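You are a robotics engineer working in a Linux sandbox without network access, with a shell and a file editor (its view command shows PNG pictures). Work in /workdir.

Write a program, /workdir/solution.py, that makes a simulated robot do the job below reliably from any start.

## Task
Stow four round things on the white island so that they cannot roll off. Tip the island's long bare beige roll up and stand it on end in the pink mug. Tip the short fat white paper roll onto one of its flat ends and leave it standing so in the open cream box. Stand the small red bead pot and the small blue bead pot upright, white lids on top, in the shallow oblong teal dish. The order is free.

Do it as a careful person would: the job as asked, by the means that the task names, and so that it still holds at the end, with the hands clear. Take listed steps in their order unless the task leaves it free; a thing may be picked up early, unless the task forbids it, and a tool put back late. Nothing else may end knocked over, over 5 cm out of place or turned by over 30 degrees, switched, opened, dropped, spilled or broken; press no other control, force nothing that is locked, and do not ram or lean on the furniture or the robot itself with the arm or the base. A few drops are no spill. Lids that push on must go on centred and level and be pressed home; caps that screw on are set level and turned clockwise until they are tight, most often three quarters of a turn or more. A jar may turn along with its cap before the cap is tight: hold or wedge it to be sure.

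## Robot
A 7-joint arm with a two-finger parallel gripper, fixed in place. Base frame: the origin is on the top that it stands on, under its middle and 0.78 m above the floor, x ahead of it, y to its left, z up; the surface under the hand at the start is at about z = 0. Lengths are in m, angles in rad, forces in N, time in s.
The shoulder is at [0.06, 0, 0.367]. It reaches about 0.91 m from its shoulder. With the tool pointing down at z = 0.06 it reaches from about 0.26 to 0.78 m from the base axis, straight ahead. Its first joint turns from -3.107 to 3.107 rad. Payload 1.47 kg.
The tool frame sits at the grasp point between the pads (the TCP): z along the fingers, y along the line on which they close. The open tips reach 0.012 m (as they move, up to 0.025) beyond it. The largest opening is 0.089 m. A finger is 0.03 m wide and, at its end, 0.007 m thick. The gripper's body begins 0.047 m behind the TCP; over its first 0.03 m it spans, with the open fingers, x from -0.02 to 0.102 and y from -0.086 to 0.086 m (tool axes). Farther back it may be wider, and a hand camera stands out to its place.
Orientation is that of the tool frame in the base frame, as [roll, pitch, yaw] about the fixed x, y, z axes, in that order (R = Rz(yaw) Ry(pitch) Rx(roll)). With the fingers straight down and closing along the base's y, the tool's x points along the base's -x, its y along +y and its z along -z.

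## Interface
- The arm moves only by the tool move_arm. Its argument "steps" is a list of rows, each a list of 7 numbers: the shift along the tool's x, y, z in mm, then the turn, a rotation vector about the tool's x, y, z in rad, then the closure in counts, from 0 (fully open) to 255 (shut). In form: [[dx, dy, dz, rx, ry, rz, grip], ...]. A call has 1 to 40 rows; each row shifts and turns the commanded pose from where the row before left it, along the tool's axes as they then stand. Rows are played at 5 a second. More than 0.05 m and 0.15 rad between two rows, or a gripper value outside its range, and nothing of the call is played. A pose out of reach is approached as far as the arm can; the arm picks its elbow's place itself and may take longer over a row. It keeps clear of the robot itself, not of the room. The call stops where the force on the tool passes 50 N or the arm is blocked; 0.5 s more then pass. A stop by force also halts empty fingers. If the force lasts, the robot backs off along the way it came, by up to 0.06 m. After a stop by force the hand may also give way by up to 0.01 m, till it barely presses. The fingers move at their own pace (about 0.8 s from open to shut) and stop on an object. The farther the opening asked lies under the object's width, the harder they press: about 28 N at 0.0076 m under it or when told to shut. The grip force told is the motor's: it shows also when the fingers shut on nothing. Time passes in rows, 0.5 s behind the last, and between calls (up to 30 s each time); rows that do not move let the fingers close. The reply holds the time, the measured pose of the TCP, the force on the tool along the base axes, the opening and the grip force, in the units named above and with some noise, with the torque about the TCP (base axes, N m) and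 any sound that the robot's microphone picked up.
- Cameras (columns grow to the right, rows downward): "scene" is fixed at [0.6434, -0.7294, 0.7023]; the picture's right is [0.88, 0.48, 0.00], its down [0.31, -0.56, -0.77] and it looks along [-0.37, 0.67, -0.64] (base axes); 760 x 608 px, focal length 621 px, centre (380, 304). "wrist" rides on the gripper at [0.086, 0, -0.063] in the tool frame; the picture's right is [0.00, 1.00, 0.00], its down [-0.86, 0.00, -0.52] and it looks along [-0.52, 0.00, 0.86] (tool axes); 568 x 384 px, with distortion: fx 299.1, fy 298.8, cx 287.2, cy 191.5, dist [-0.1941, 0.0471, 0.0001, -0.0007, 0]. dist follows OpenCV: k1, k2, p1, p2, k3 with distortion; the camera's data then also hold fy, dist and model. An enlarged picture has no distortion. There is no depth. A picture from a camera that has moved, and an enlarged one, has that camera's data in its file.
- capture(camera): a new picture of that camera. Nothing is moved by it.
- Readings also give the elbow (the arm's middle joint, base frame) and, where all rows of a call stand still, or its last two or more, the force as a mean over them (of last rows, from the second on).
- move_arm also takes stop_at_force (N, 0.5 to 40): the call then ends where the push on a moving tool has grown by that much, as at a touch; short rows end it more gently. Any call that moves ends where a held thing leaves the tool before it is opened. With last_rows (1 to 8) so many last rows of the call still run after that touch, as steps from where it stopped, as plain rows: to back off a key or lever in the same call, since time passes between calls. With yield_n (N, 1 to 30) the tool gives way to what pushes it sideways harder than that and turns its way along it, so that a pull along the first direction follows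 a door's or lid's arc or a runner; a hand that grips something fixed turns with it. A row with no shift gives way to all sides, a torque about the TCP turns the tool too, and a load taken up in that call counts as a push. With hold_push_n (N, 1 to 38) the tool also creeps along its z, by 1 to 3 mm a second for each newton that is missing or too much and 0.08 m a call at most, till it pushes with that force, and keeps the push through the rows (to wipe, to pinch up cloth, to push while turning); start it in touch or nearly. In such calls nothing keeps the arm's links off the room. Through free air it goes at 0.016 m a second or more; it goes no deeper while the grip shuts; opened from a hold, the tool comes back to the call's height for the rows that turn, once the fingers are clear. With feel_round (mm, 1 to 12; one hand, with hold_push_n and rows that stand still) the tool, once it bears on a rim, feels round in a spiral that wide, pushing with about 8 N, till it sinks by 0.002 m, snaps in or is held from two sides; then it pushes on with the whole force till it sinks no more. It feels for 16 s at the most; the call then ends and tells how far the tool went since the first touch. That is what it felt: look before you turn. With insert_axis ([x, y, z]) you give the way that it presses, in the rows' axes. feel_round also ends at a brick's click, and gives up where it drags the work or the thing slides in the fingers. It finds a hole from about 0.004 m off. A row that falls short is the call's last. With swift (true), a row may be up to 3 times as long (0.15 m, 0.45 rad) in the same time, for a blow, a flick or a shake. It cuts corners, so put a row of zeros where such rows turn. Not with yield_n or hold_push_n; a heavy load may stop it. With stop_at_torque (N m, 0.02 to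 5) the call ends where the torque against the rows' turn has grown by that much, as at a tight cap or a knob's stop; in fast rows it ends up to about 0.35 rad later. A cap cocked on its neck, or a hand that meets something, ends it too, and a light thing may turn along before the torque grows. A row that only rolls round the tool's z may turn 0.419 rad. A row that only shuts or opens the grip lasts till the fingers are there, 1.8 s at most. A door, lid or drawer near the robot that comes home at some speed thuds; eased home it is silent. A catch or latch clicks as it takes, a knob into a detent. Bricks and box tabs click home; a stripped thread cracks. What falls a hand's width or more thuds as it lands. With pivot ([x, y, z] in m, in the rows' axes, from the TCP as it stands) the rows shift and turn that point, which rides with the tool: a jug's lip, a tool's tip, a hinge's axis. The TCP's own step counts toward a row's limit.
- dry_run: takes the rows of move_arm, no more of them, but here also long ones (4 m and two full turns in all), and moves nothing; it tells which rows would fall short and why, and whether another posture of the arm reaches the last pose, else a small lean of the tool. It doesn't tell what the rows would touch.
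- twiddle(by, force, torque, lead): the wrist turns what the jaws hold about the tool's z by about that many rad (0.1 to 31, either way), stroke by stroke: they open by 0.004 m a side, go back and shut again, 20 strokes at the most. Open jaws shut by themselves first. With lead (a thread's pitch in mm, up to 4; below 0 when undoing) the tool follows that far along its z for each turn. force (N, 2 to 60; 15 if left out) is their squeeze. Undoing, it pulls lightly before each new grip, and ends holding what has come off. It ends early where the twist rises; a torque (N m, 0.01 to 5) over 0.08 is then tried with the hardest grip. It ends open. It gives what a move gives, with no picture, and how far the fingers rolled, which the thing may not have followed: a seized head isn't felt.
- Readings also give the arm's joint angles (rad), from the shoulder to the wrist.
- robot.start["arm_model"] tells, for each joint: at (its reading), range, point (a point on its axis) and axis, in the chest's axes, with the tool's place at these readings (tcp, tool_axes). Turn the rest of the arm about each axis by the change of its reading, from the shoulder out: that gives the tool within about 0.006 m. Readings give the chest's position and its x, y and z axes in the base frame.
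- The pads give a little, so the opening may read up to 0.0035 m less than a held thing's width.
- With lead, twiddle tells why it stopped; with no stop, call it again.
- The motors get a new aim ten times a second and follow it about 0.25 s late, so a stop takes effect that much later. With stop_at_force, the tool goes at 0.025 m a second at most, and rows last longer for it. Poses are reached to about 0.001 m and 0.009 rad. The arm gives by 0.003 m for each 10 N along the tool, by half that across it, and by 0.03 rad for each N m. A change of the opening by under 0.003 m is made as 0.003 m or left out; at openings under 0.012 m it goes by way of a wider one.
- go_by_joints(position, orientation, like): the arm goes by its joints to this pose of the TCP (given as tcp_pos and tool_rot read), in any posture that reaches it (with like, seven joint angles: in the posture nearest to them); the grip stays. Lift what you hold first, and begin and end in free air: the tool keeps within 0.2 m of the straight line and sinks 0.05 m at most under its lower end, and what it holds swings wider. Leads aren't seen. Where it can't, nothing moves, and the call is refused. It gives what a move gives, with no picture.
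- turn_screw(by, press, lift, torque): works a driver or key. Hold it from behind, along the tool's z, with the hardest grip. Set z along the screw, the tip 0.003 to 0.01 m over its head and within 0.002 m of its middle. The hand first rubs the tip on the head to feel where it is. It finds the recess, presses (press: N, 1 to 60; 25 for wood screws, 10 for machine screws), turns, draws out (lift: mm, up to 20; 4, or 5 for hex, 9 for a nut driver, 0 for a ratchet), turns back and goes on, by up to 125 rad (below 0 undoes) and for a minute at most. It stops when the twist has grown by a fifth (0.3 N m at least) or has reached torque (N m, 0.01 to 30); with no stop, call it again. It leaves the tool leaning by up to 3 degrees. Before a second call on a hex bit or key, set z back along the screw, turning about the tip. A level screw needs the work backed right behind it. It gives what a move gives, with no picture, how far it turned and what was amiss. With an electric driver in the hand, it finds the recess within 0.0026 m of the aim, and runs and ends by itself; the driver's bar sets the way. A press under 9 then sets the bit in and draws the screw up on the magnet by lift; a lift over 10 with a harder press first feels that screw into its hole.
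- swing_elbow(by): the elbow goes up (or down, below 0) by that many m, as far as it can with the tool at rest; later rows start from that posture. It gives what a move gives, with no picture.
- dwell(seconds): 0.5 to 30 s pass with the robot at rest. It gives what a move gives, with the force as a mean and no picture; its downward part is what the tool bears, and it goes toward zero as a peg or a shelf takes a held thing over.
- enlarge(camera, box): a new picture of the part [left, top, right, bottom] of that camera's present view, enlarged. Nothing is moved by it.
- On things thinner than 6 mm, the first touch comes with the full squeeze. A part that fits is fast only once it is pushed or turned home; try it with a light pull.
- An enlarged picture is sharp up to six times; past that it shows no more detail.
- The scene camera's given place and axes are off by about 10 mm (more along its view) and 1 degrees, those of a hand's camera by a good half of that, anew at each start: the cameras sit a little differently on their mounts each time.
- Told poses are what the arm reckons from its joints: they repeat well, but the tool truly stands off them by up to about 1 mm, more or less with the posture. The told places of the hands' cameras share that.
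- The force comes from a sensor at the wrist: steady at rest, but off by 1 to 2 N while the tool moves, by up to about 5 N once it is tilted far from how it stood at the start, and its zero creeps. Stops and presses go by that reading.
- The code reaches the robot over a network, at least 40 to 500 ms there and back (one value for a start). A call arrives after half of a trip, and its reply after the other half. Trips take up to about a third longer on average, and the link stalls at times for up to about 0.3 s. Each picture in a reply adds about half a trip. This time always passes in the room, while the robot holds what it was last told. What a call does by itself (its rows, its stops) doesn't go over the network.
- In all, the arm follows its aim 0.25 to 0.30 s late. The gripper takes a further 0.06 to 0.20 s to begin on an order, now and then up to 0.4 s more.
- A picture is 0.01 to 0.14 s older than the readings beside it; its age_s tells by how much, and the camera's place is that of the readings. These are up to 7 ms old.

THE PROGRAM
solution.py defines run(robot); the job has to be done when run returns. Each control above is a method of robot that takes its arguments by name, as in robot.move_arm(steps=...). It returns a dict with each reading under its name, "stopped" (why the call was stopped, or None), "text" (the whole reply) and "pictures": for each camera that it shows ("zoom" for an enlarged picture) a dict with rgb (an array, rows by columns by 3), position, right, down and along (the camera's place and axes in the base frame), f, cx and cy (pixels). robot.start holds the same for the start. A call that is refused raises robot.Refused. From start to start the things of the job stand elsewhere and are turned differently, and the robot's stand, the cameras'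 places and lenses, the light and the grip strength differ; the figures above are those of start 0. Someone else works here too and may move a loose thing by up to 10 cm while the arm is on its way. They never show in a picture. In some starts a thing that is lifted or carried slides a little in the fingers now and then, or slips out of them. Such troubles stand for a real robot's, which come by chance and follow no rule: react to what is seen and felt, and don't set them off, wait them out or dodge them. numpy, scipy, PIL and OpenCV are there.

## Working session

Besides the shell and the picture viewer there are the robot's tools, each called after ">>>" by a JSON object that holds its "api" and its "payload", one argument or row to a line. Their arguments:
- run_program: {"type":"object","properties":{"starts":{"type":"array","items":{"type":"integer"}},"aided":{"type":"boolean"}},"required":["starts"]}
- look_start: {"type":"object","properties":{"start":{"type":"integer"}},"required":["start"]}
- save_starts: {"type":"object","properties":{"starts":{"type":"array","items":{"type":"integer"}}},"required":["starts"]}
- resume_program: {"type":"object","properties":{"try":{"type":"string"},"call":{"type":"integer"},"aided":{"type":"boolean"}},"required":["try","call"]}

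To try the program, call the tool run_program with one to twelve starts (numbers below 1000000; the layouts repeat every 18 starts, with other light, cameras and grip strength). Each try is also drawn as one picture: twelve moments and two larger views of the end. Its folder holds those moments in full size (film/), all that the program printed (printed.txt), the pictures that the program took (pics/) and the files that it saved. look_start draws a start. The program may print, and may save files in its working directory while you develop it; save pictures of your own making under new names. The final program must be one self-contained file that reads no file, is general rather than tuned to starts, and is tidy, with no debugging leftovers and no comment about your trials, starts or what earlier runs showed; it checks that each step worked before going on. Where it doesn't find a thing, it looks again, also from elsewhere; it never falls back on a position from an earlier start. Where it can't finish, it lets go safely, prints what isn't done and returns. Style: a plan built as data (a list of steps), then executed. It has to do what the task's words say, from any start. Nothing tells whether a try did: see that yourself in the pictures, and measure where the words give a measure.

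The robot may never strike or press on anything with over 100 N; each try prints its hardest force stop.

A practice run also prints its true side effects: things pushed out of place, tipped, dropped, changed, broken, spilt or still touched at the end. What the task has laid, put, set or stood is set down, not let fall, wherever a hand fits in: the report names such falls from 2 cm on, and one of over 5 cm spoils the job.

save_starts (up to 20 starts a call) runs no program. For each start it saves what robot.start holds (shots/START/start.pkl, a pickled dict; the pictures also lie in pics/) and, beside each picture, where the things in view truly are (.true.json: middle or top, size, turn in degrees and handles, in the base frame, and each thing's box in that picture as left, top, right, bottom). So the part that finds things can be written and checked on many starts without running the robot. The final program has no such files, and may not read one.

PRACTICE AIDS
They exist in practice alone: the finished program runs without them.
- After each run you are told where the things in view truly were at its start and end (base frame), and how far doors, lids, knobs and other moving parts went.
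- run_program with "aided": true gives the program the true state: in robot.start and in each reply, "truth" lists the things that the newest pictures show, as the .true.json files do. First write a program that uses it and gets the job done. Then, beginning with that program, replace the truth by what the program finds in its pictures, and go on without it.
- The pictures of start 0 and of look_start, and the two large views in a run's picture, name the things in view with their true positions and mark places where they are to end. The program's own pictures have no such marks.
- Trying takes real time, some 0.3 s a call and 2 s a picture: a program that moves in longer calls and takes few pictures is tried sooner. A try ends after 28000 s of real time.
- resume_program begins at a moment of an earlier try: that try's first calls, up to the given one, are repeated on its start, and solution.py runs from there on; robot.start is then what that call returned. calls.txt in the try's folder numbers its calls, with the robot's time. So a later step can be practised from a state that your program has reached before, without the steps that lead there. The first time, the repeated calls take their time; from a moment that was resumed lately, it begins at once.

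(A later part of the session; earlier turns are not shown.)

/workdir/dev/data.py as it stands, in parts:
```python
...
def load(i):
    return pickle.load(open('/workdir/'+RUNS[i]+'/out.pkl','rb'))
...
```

View /workdir/runs/026_start117/film.png

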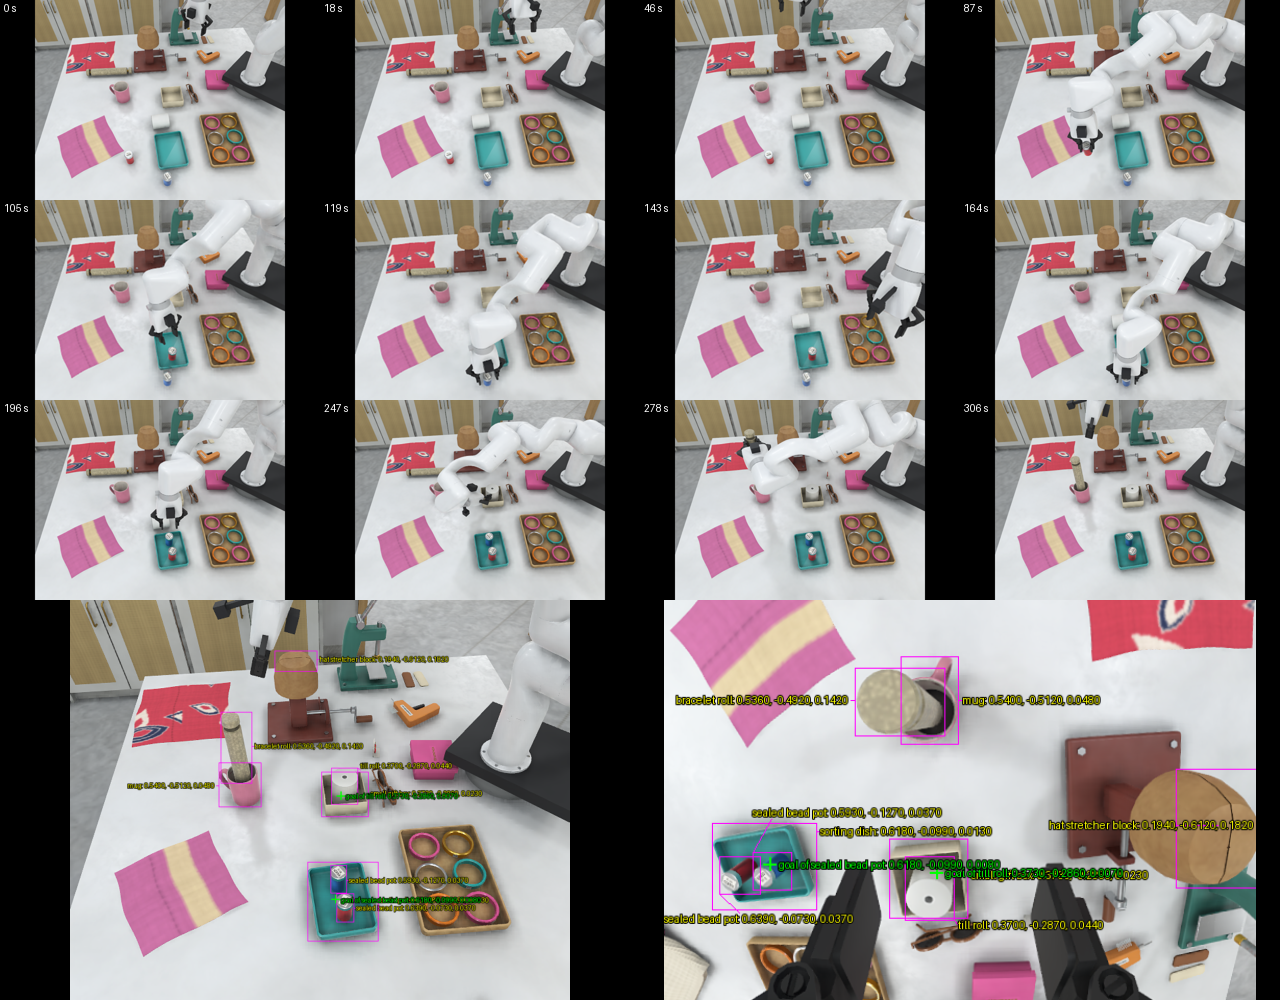

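View /workdir/runs/026_start115/film.png

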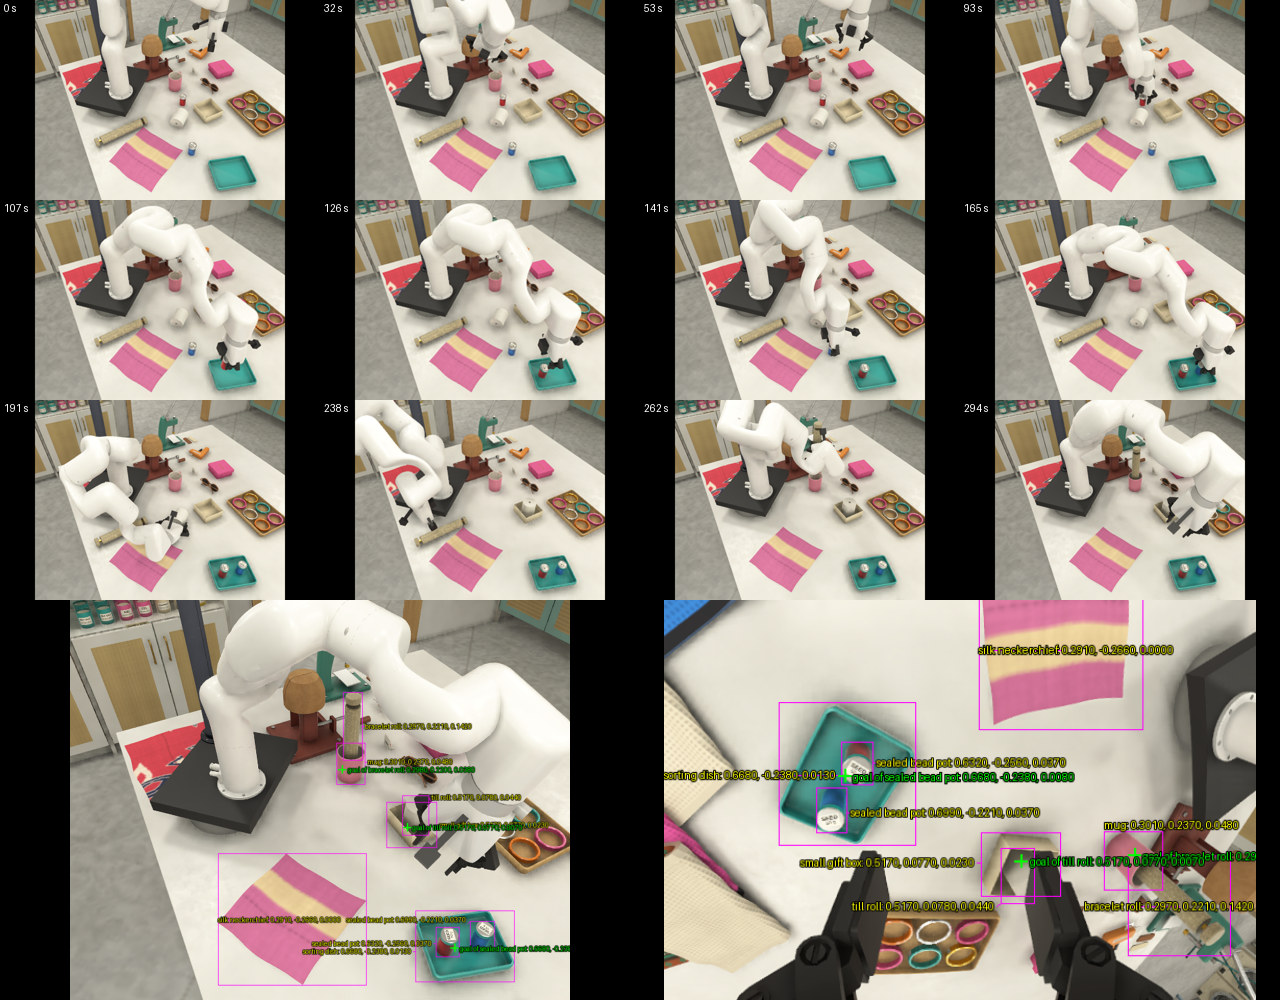

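>>> {"api": "run_program", "payload": {
  "starts": [120,121,122,123,124,125],
  "aided": false
}}

```text
start 120: the program ran to its end; ended at 247 s after 143 calls; force stops 0; side effects: none; picture: runs/027_start120/film.png
truly, at the start (base frame, m): bracelet roll middle [0.588, -0.524, 0.021], turned 91.0 degrees; mug middle [0.332, -0.427, 0.048], turned 111.0 degrees; till roll middle [0.614, -0.284, 0.033], turned -106.0 degrees; small gift box middle [0.501, -0.208, 0.023], turned 115.0 degrees; sealed bead pot middle [0.496, -0.406, 0.032], turned -22.0 degrees; sorting dish middle [0.64, 0.029, 0.013], turned -133.0 degrees; sealed bead pot middle [0.712, -0.132, 0.032], turned -66.0 degrees; hat stretcher block middle [0.194, -0.612, 0.182], slid to 0.0 (shut -0.022, open 0.0); hat stretcher crank middle [0.094, -0.44, 0.032], turned to 0.0 degrees (shut 0.0, open 360.0); earring holder middle [0.169, -0.324, 0.02], turned -145.0 degrees; sunglasses middle [0.291, -0.218, 0.024], turned -123.0 degrees
truly, at the end (base frame, m): bracelet roll middle [0.339, -0.44, 0.142], turned 150.0 degrees; mug middle [0.332, -0.427, 0.048], turned 111.0 degrees; till roll middle [0.501, -0.207, 0.044], turned 109.0 degrees; small gift box middle [0.501, -0.208, 0.023], turned 115.0 degrees; sealed bead pot middle [0.666, 0.055, 0.037], turned 47.0 degrees; sorting dish middle [0.64, 0.029, 0.013], turned -133.0 degrees; sealed bead pot middle [0.616, 0.001, 0.037], turned -44.0 degrees; bangle middle [0.497, 0.085, 0.013], turned 173.0 degrees; bangle middle [0.443, 0.026, 0.013], turned -153.0 degrees
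truly, parts that move: hat stretcher block slides from -22 (shut) to 0 (open) mm: 0 at the start, 0 to 0 on the way, 0 at the end; hat stretcher crank turns from 0 (shut) to 360 (open) degrees: 0 at the start, 0 to 0 on the way, 0 at the end

start 121: the program ran to its end; ended at 248 s after 150 calls; force stops 0; side effects: none; picture: runs/027_start121/film.png
truly, at the start (base frame, m): bracelet roll middle [0.316, 0.296, 0.021], turned 156.0 degrees; mug middle [0.646, 0.0, 0.048], turned 146.0 degrees; till roll middle [0.267, 0.117, 0.033], turned -112.0 degrees; small gift box middle [0.409, -0.061, 0.023], turned 95.0 degrees; sealed bead pot middle [0.308, -0.161, 0.032], turned 58.0 degrees; sorting dish middle [0.266, -0.358, 0.013], turned -110.0 degrees; sealed bead pot middle [0.095, -0.336, 0.032], turned 155.0 degrees; hat stretcher block middle [0.725, 0.188, 0.182], slid to 0.0 (shut -0.022, open 0.0)
truly, at the end (base frame, m): bracelet roll middle [0.662, -0.011, 0.142], turned 75.0 degrees; mug middle [0.646, 0.0, 0.048], turned 146.0 degrees; till roll middle [0.41, -0.061, 0.044], turned -159.0 degrees; small gift box middle [0.409, -0.061, 0.023], turned 95.0 degrees; sealed bead pot middle [0.278, -0.32, 0.037], turned 38.0 degrees; sorting dish middle [0.266, -0.358, 0.013], turned -110.0 degrees; sealed bead pot middle [0.253, -0.395, 0.037], turned -161.0 degrees; bangle middle [0.422, -0.509, 0.013], turned -7.0 degrees; bangle middle [0.476, -0.45, 0.013], turned 27.0 degrees; bangle tray middle [0.509, -0.481, 0.013], turned 45.0 degrees; bangle middle [0.542, -0.391, 0.013], turned -11.0 degrees; bangle middle [0.543, -0.512, 0.013], turned -63.0 degrees; bangle middle [0.601, -0.45, 0.013], turned -70.0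 degrees
truly, parts that move: hat stretcher block slides from -22 (shut) to 0 (open) mm: 0 at the start, 0 to 0 on the way, 0 at the end; hat stretcher crank turns from 0 (shut) to 360 (open) degrees: 0 at the start, 0 to 0 on the way, 0 at the end; tagging gun trigger slides from 0 (shut) to 10 (open) mm: -0 at the start, -0 to -0 on the way, -0 at the end; snap press lever turns from 0 (shut) to 48 (open) degrees: -0 at the start, -0 to -0 on the way, -0 at the end; snap press ram slides from 0 (shut) to 40 (open) mm: -0 at the start, -0 to -0 on the way, -0 at the end

start 122: the program ran to its end; ended at 220 s after 139 calls; force stops 0; side effects: none; picture: runs/027_start122/film.png
truly, at the start (base frame, m): bracelet roll middle [0.5, -0.641, 0.021], turned -87.0 degrees; mug middle [0.361, -0.425, 0.048], turned -67.0 degrees; till roll middle [0.547, -0.359, 0.033], turned 81.0 degrees; small gift box middle [0.448, -0.282, 0.023], turned 138.0 degrees; sealed bead pot middle [0.597, -0.14, 0.032], turned 156.0 degrees; sorting dish middle [0.708, -0.012, 0.013], turned -178.0 degrees; sealed bead pot middle [0.715, -0.2, 0.032], turned -132.0 degrees; bangle middle [0.443, 0.026, 0.013], turned -153.0 degrees; bangle middle [0.497, 0.085, 0.013], turned 173.0 degrees; bangle tray middle [0.41, 0.057, 0.013], turned -135.0 degrees; bangle middle [0.376, 0.088, 0.013], turned 117.0 degrees; bangle middle [0.377, -0.033, 0.013], turned 169.0 degrees; bangle middle [0.438, 0.149, 0.013], turned 162.0 degrees; bangle middle [0.318, 0.026, 0.013], turned 110.0 degrees; sunglasses middle [0.291, -0.218, 0.024], turned -123.0 degrees
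truly, at the end (base frame, m): bracelet roll middle [0.352, -0.41, 0.142], turned 62.0 degrees; mug middle [0.361, -0.425, 0.048], turned -67.0 degrees; till roll middle [0.447, -0.284, 0.044], turned 74.0 degrees; small gift box middle [0.448, -0.282, 0.023], turned 138.0 degrees; sealed bead pot middle [0.665, -0.014, 0.037], turned 170.0 degrees; sorting dish middle [0.708, -0.012, 0.013], turned -178.0 degrees; sealed bead pot middle [0.749, -0.012, 0.037], turned -123.0 degrees; bangle middle [0.377, -0.033, 0.013], turned 169.0 degrees; bangle middle [0.443, 0.026, 0.013], turned -153.0 degrees; bangle middle [0.318, 0.026, 0.013], turned 110.0 degrees; bangle tray middle [0.41, 0.057, 0.013], turned -135.0 degrees; bangle middle [0.376, 0.088, 0.013], turned 117.0 degrees; bangle middle [0.497, 0.085, 0.013], turned 173.0 degrees; bangle middle [0.438, 0.149, 0.013], turned 162.0 degrees; sunglasses middle [0.291, -0.218, 0.024], turned -123.0 degrees; small gift box lid middle [0.113, -0.17, 0.039], turned -141.0 degrees
truly, parts that move: hat stretcher block slides from -22 (shut) to 0 (open) mm: 0 at the start, 0 to 0 on the way, 0 at the end; hat stretcher crank turns from 0 (shut) to 360 (open) degrees: 0 at the start, 0 to 0 on the way, 0 at the end

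start 123: the program ran to its end; ended at 260 s after 150 calls; force stops 0; side effects: none; picture: runs/027_start123/film.png
truly, at the start (base frame, m): bracelet roll middle [0.163, -0.132, 0.021], turned -157.0 degrees; mug middle [0.376, 0.125, 0.048], turned 46.0 degrees; till roll middle [0.687, -0.01, 0.033], turned 43.0 degrees; small gift box middle [0.597, 0.089, 0.023], turned 53.0 degrees; sealed bead pot middle [0.62, -0.193, 0.032], turned 47.0 degrees; sorting dish middle [0.84, -0.17, 0.013], turned 11.0 degrees; sealed bead pot middle [0.74, -0.439, 0.032], turned -18.0 degrees; hat stretcher block middle [0.236, 0.301, 0.182], slid to 0.0 (shut -0.022, open 0.0); earring holder middle [0.525, 0.326, 0.02], turned 125.0 degrees; sunglasses middle [0.631, 0.204, 0.024], turned 147.0 degrees; hat stretcher crank middle [0.409, 0.401, 0.032], turned to 0.0 degrees (shut 0.0, open 360.0)
truly, at the end (base frame, m): bracelet roll middle [0.363, 0.112, 0.142], turned -154.0 degrees; mug middle [0.376, 0.125, 0.048], turned 46.0 degrees; till roll middle [0.597, 0.089, 0.044], turned -130.0 degrees; small gift box middle [0.597, 0.089, 0.023], turned 53.0 degrees; sealed bead pot middle [0.799, -0.177, 0.037], turned 26.0 degrees; sorting dish middle [0.84, -0.17, 0.013], turned 11.0 degrees; sealed bead pot middle [0.877, -0.163, 0.037], turned 19.0 degrees
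truly, parts that move: hat stretcher block slides from -22 (shut) to 0 (open) mm: 0 at the start, 0 to 0 on the way, 0 at the end; hat stretcher crank turns from 0 (shut) to 360 (open) degrees: 0 at the start, 0 to 0 on the way, 0 at the end; hat stretcher nut slides from -1 (shut) to 26 (open) mm: 0 at the start, 0 to 0 on the way, 0 at the end

start 124: the program ran to its end; ended at 262 s after 153 calls; force stops 0; side effects: none; picture: runs/027_start124/film.png
truly, at the start (base frame, m): bracelet roll middle [0.251, -0.138, 0.021], turned -90.0 degrees; mug middle [0.231, 0.357, 0.048], turned 141.0 degrees; till roll middle [0.613, 0.259, 0.033], turned 175.0 degrees; small gift box middle [0.391, 0.346, 0.023], turned 89.0 degrees; sealed bead pot middle [0.733, 0.069, 0.032], turned 37.0 degrees; sorting dish middle [0.592, 0.391, 0.013], turned 9.0 degrees; sealed bead pot middle [0.782, 0.271, 0.032], turned -51.0 degrees
truly, at the end (base frame, m): bracelet roll middle [0.246, 0.346, 0.142], turned 155.0 degrees; mug middle [0.231, 0.357, 0.048], turned 141.0 degrees; till roll middle [0.389, 0.347, 0.044], turned 159.0 degrees; small gift box middle [0.391, 0.346, 0.023], turned 89.0 degrees; sealed bead pot middle [0.555, 0.383, 0.037], turned 64.0 degrees; sorting dish middle [0.592, 0.391, 0.013], turned 9.0 degrees; sealed bead pot middle [0.631, 0.396, 0.037], turned -39.0 degrees; earring holder middle [0.141, 0.502, 0.02], turned 170.0 degrees; small gift box lid middle [0.21, 0.65, 0.039], turned 174.0 degrees; sunglasses middle [0.302, 0.49, 0.024], turned -168.0 degrees; hat stretcher crank middle [0.005, 0.473, 0.032], turned to 0.0 degrees (shut 0.0, open 360.0); small gift box middle [0.21, 0.65, 0.023], turned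 174.0 degrees; hat stretcher block middle [-0.046, 0.28, 0.182], slid to 0.0 (shut -0.022, open 0.0); tagging gun middle [-0.048, 0.658, 0.014], turned -160.0 degrees; snap press lever middle [-0.24, 0.562, 0.32], turned to -0.0 degrees (shut 0.0, open 48.0)
truly, parts that move: hat stretcher block slides from -22 (shut) to 0 (open) mm: 0 at the start, 0 to 0 on the way, 0 at the end; hat stretcher crank turns from 0 (shut) to 360 (open) degrees: 0 at the start, 0 to 0 on the way, 0 at the end; hat stretcher nut slides from -1 (shut) to 26 (open) mm: 0 at the start, 0 to 0 on the way, 0 at the end; snap press lever turns from 0 (shut) to 48 (open) degrees: -0 at the start, -0 to -0 on the way, -0 at the end; tagging gun trigger slides from 0 (shut) to 10 (open) mm: -0 at the start, -0 to -0 on the way, -0 at the end
long roll: it is not where it was

start 125: the program ran to its end; ended at 241 s after 142 calls; force stops 0; side effects: none; picture: runs/027_start125/film.png
truly, at the start (base frame, m): bracelet roll middle [0.669, -0.474, 0.021], turned 134.0 degrees; mug middle [0.417, -0.433, 0.048], turned -110.0 degrees; till roll middle [0.627, -0.556, 0.033], turned 53.0 degrees; small gift box middle [0.461, -0.26, 0.023], turned -131.0 degrees; sealed bead pot middle [0.6, -0.114, 0.032], turned 91.0 degrees; sorting dish middle [0.781, -0.063, 0.013], turned 113.0 degrees; sealed bead pot middle [0.623, -0.295, 0.032], turned 46.0 degrees; sunglasses middle [0.291, -0.218, 0.024], turned -123.0 degrees; earring holder middle [0.169, -0.324, 0.02], turned -145.0 degrees; small gift box lid middle [0.113, -0.17, 0.039], turned -141.0 degrees; hat stretcher block middle [0.194, -0.612, 0.182], slid to 0.0 (shut -0.022, open 0.0); small gift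 box middle [0.113, -0.17, 0.023], turned -141.0 degrees; hat stretcher crank middle [0.094, -0.44, 0.032], turned to 0.0 degrees (shut 0.0, open 360.0)
truly, at the end (base frame, m): bracelet roll middle [0.42, -0.416, 0.142], turned -100.0 degrees; mug middle [0.417, -0.433, 0.048], turned -110.0 degrees; till roll middle [0.459, -0.261, 0.044], turned -150.0 degrees; small gift box middle [0.461, -0.26, 0.023], turned -131.0 degrees; sealed bead pot middle [0.767, -0.027, 0.037], turned 146.0 degrees; sorting dish middle [0.781, -0.063, 0.013], turned 113.0 degrees; sealed bead pot middle [0.798, -0.1, 0.037], turned 124.0 degrees; bangle middle [0.497, 0.085, 0.013], turned 173.0 degrees; bangle middle [0.443, 0.026, 0.013], turned -153.0 degrees; bangle middle [0.438, 0.149, 0.013], turned 162.0 degrees; bangle tray middle [0.41, 0.057, 0.013], turned -135.0 degrees; bangle middle [0.376, 0.088, 0.013], turned 117.0 degrees; bangle middle [0.377, -0.033, 0.013], turned 169.0 degrees; bangle middle [0.318, 0.026, 0.013], turned 110.0 degrees
truly, parts that move: hat stretcher block slides from -22 (shut) to 0 (open) mm: 0 at the start, 0 to 0 on the way, 0 at the end; hat stretcher crank turns from 0 (shut) to 360 (open) degrees: 0 at the start, 0 to 0 on the way, 0 at the end
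```

```bash
cd /workdir && cat > dev/ends.py <<'EOF'
import glob, json, cv2, numpy as np
dish={108:(.334,-.335),109:(.468,.03),110:(.474,-.004),111:(.457,.478),112:(.394,.049),113:(.699,-.007),114:(.699,-.111),115:(.668,-.238),116:(.439,.303),117:(.618,-.099),118:(.39,-.075),119:(.624,-.046),120:(.64,.029),121:(.266,-.358),122:(.708,-.012),123:(.84,-.17),124:(.592,.391),125:(.781,-.063)}
tiles=[]
for s,(x,y) in dish.items():
    d=glob.glob(f'runs/02[567]_start{s}')[0]
    f=sorted(glob.glob(d+'/pics/*_scene.png'))[-1]
    jf=f[:-4]+'.json'
    try: c=json.load(open(jf))
    except FileNotFoundError: c=json.load(open(d+'/pics/000_scene.json'))
    im=cv2.imread(f)
    p=np.array([x,y,.03])-c['position']
    z=p@c['along']; u=c['cx']+c['f']*(p@c['right'])/z; v=c['cy']+c['f']*(p@c['down'])/z
    r=int(c['f']*.13/z)
    t=cv2.getRectSubPix(im,(2*r,2*r),(float(u),float(v)))
    t=cv2.resize(t,(230,230),interpolation=cv2.INTER_CUBIC)
    cv2.putText(t,str(s),(4,18),0,.6,(0,0,255),2)
    tiles.append(t)
cv2.imwrite('pics/ends_dish.png',np.vstack([np.hstack(tiles[k:k+6]) for k in (0,6,12)]))
EOF
python3 dev/ends.py; for d in runs/02[567]_start*; do cmp -s $d/solution.py solution.py && echo -n "same "; echo "$d: $(cat $d/printed.txt | tr '\n' '|')"; done; grep -nE "open\(|pickle|truth|import os|imwrite|imread" solution.py; awk 'length>120' solution.py | wc -l
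```

```text
same runs/025_start108: 
same runs/025_start109: blue pot: it is not where it was|
same runs/025_start110: 
same runs/025_start111: blue pot: it is not between the fingers|
same runs/025_start112: 
same runs/025_start113: 
same runs/026_start114: 
same runs/026_start115: red pot: the arm finds no clear way|
same runs/026_start116: 
same runs/026_start117: blue pot: it has slipped out of the fingers|
same runs/026_start118: 
same runs/026_start119: 
same runs/027_start120: 
same runs/027_start121: 
same runs/027_start122: 
same runs/027_start123: 
same runs/027_start124: long roll: it is not where it was|
same runs/027_start125: 
0
```

View /workdir/pics/ends_dish.png

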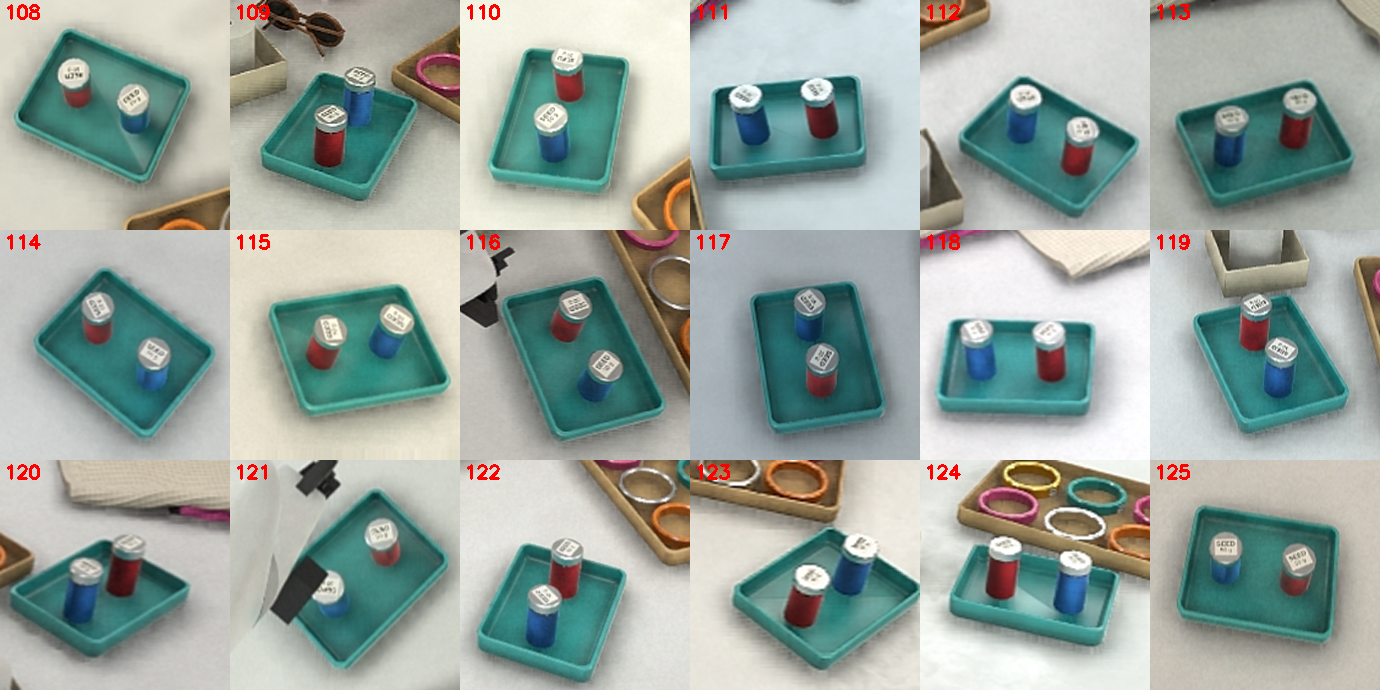

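```bash
cd /workdir && python3 - <<'EOF'
import glob, cv2, numpy as np
tiles=[]
for s in range(108,126):
    d=glob.glob(f'runs/02[567]_start{s}')[0]
    im=cv2.imread(sorted(glob.glob(d+'/film/*.png'))[-1])
    t=cv2.resize(im,(400,320),interpolation=cv2.INTER_AREA)
    cv2.putText(t,str(s),(4,18),0,.6,(0,0,255),2)
    tiles.append(t)
tiles+= [np.zeros_like(tiles[0])]*2
cv2.imwrite('pics/ends_all.png',np.vstack([np.hstack(tiles[k:k+4]) for k in range(0,20,4)]))
EOF
sed -n 55,100p runs/026_start117/calls.txt | tr '\n' ';'; ls runs/026_start117/pics | grep png | tr '\n' ' '
```

```text
55 114.9 s move_arm;56 119.5 s move_arm;57 119.7 s capture;58 120.2 s capture;59 122.4 s move_arm;60 123.7 s move_arm;61 124.9 s move_arm;62 126.7 s move_arm;63 128.5 s move_arm;64 130.3 s go_by_joints;65 130.6 s capture;66 132.6 s go_by_joints;67 132.9 s capture;68 133.3 s capture;69 136.1 s go_by_joints;70 138.0 s go_by_joints;71 139.8 s go_by_joints;72 140.1 s capture;73 142.7 s go_by_joints;74 144.9 s go_by_joints;75 147.1 s go_by_joints;76 147.4 s capture;77 147.9 s capture;78 153.8 s move_arm;79 155.7 s go_by_joints;80 157.1 s go_by_joints;81 157.4 s capture;82 157.8 s capture;83 159.3 s move_arm;84 163.9 s move_arm;85 164.2 s capture;86 164.6 s capture;87 166.7 s move_arm;88 168.1 s move_arm;89 169.3 s move_arm;90 171.6 s move_arm;91 171.8 s capture;92 172.3 s capture;93 174.4 s go_by_joints;94 176.5 s go_by_joints;95 178.6 s go_by_joints;96 178.9 s capture;97 179.3 s capture;98 181.3 s move_arm;99 184.3 s move_arm;100 187.7 s move_arm;000_scene.png 000_wrist.png 005_wrist.png 008_wrist.png 011_wrist.png 014_wrist.png 015_scene.png 019_wrist.png 023_wrist.png 025_wrist.png 028_wrist.png 029_scene.png 034_scene.png 035_wrist.png 039_scene.png 040_wrist.png 046_scene.png 047_wrist.png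 049_scene.png 050_wrist.png 055_scene.png 056_wrist.png 060_scene.png 061_wrist.png 065_scene.png 066_wrist.png 070_scene.png 071_wrist.png 079_wrist.png 081_wrist.png 082_scene.png 086_wrist.png 091_wrist.png 092_scene.png 097_scene.png 098_wrist.png 101_scene.png 102_wrist.png 107_scene.png 108_wrist.png 112_scene.png 113_wrist.png 117_scene.png 118_wrist.png 121_scene.png 122_wrist.png 127_scene.png 128_wrist.png 131_scene.png 132_wrist.png 137_scene.png 138_wrist.png 142_scene.png 143_wrist.png 147_scene.png 148_wrist.png 151_scene.png 152_wrist.png 157_scene.png 158_wrist.png 161_scene.png 162_wrist.png 167_scene.png 168_wrist.png 172_scene.png 173_wrist.png 177_scene.png 178_wrist.png 181_scene.png 182_wrist.png 185_wrist.png 187_wrist.png 188_scene.png 
```

View /workdir/pics/ends_all.png

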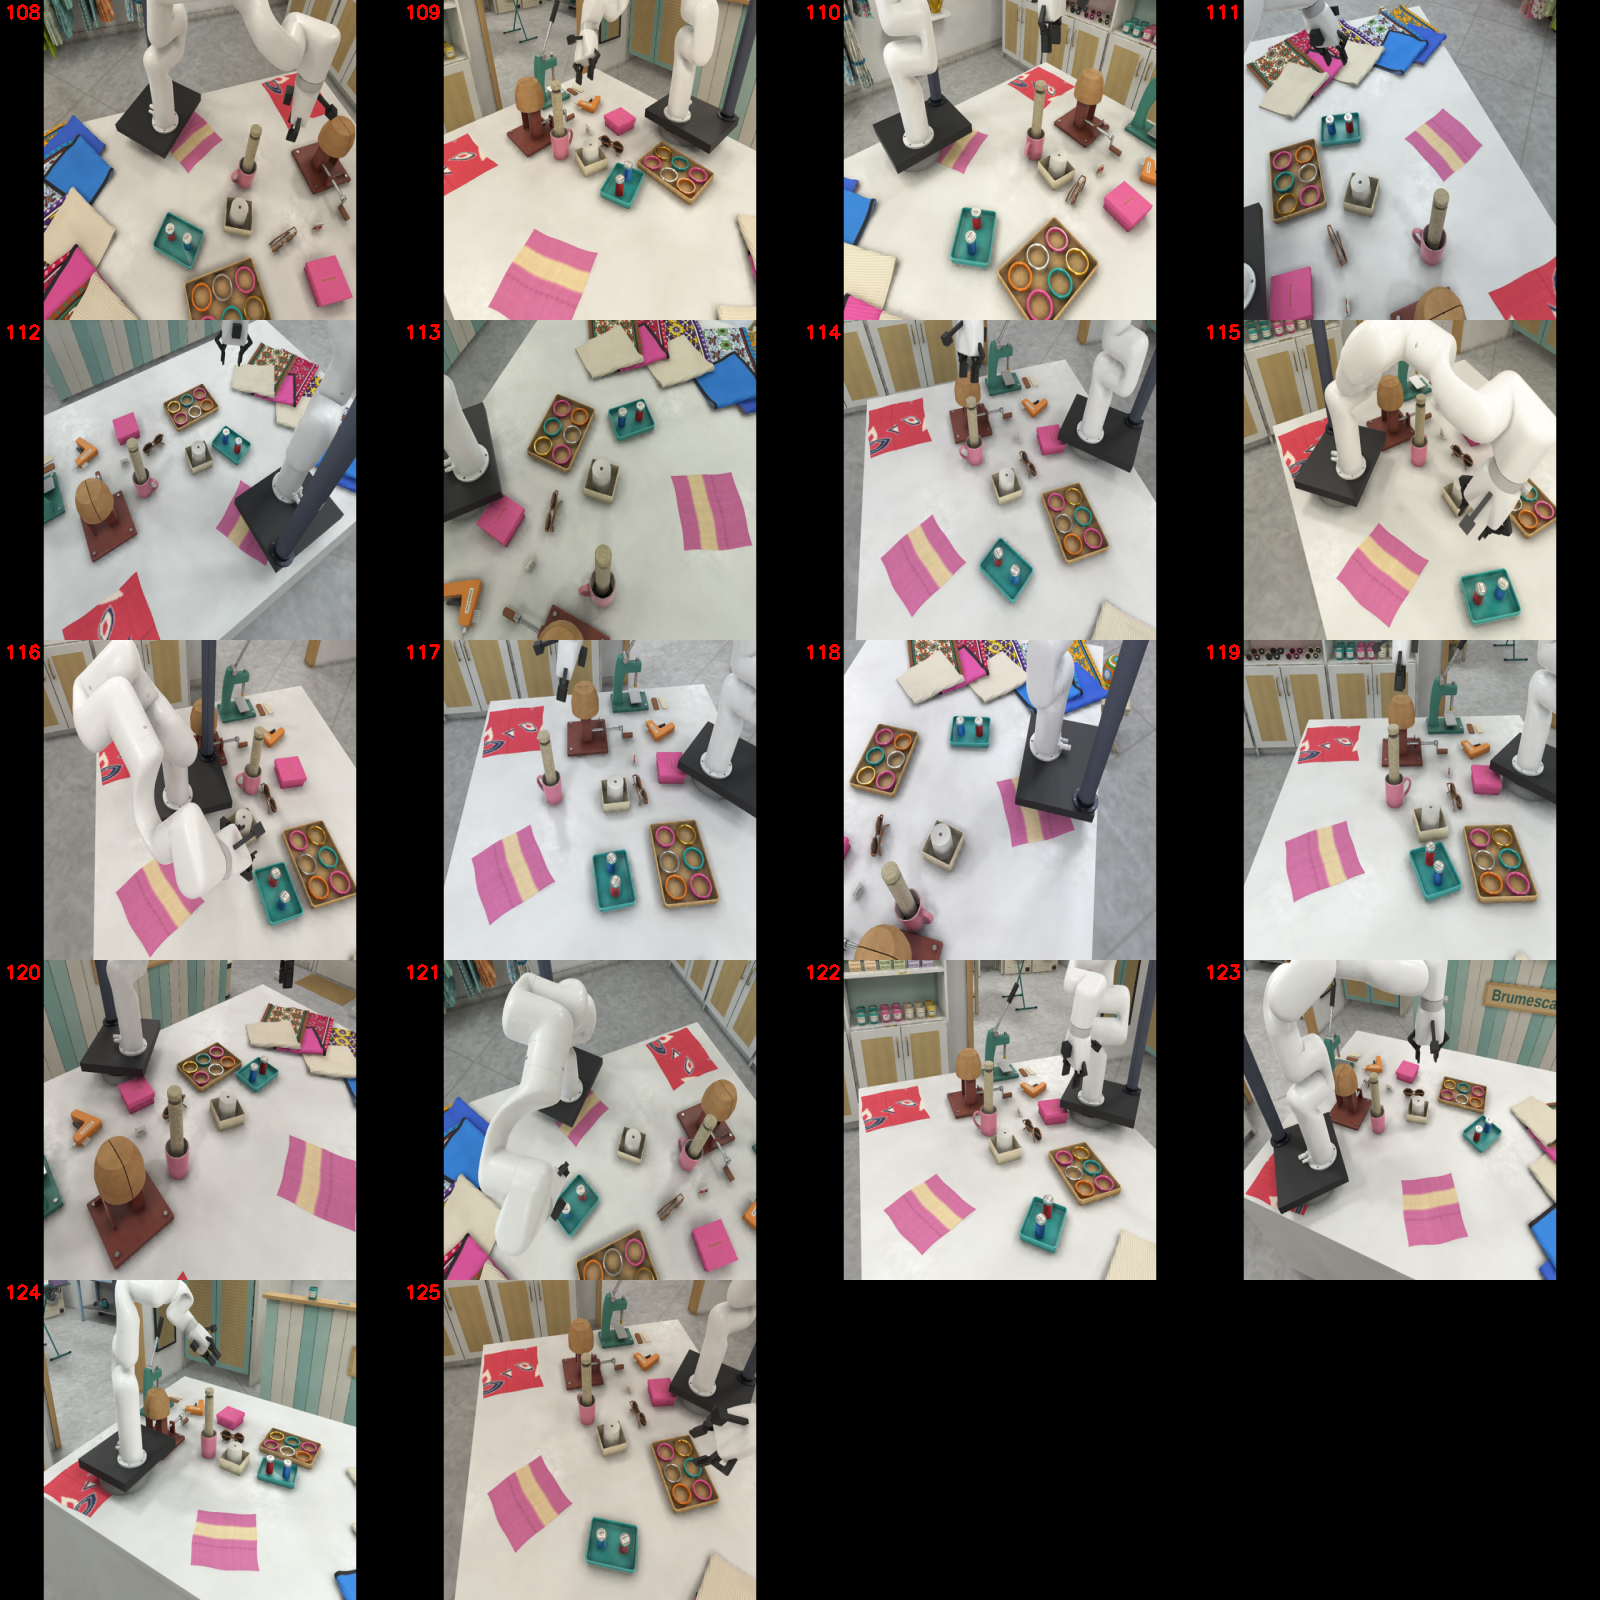

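```bash
cd /workdir && python3 - <<'EOF'
import glob, json, cv2, numpy as np
rows=[]
for s,(x,y),R,sel in ((109,(.762,.311),.16,None),(109,(.658,-.016),.16,None),(111,(.645,.28),.2,None),(124,(.251,-.138),.25,'late')):
    d=glob.glob(f'runs/02[567]_start{s}')[0]
    c=json.load(open(d+'/pics/000_scene.json'))
    fs=sorted(glob.glob(d+'/pics/*_scene.png'))
    fs=fs[-14:-4] if sel else [fs[0]]+fs[3:4]+fs[8:16]
    p=np.array([x,y,.03])-c['position']
    z=p@c['along']; u=c['cx']+c['f']*(p@c['right'])/z; v=c['cy']+c['f']*(p@c['down'])/z
    r=int(c['f']*R/z)
    row=[]
    for f in fs[:10]:
        t=cv2.resize(cv2.getRectSubPix(cv2.imread(f),(2*r,2*r),(float(u),float(v))),(170,170),interpolation=cv2.INTER_AREA)
        cv2.drawMarker(t,(85,85),(0,255,0),cv2.MARKER_CROSS,10,1)
        cv2.putText(t,f"{s}:{f.split('/')[-1][:3]}",(2,14),0,.45,(0,0,255),1)
        row.append(t)
    rows.append(np.hstack(row))
cv2.imwrite('pics/moved.png',np.vstack(rows))
EOF
```

```text
(no output)
```

View /workdir/pics/moved.png

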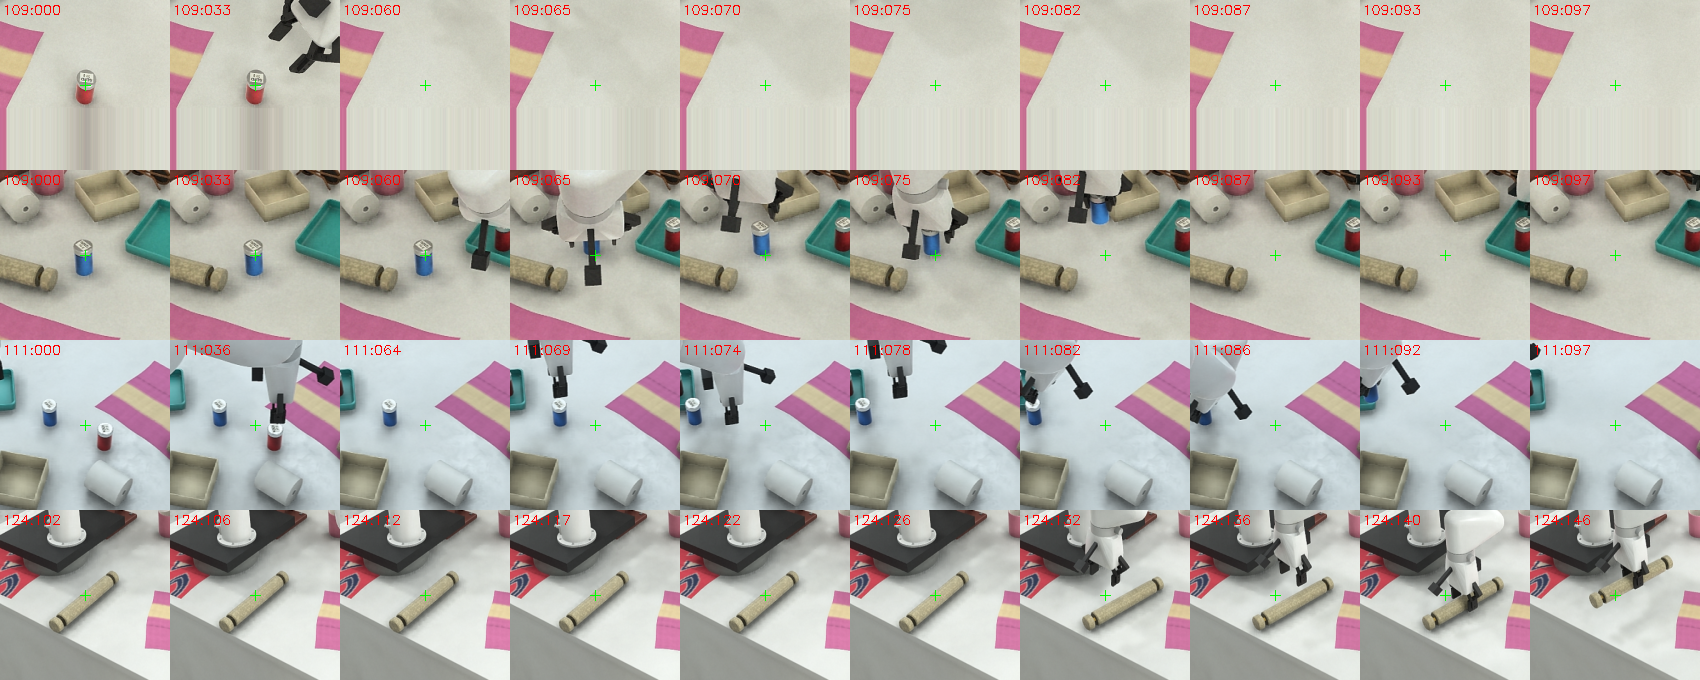

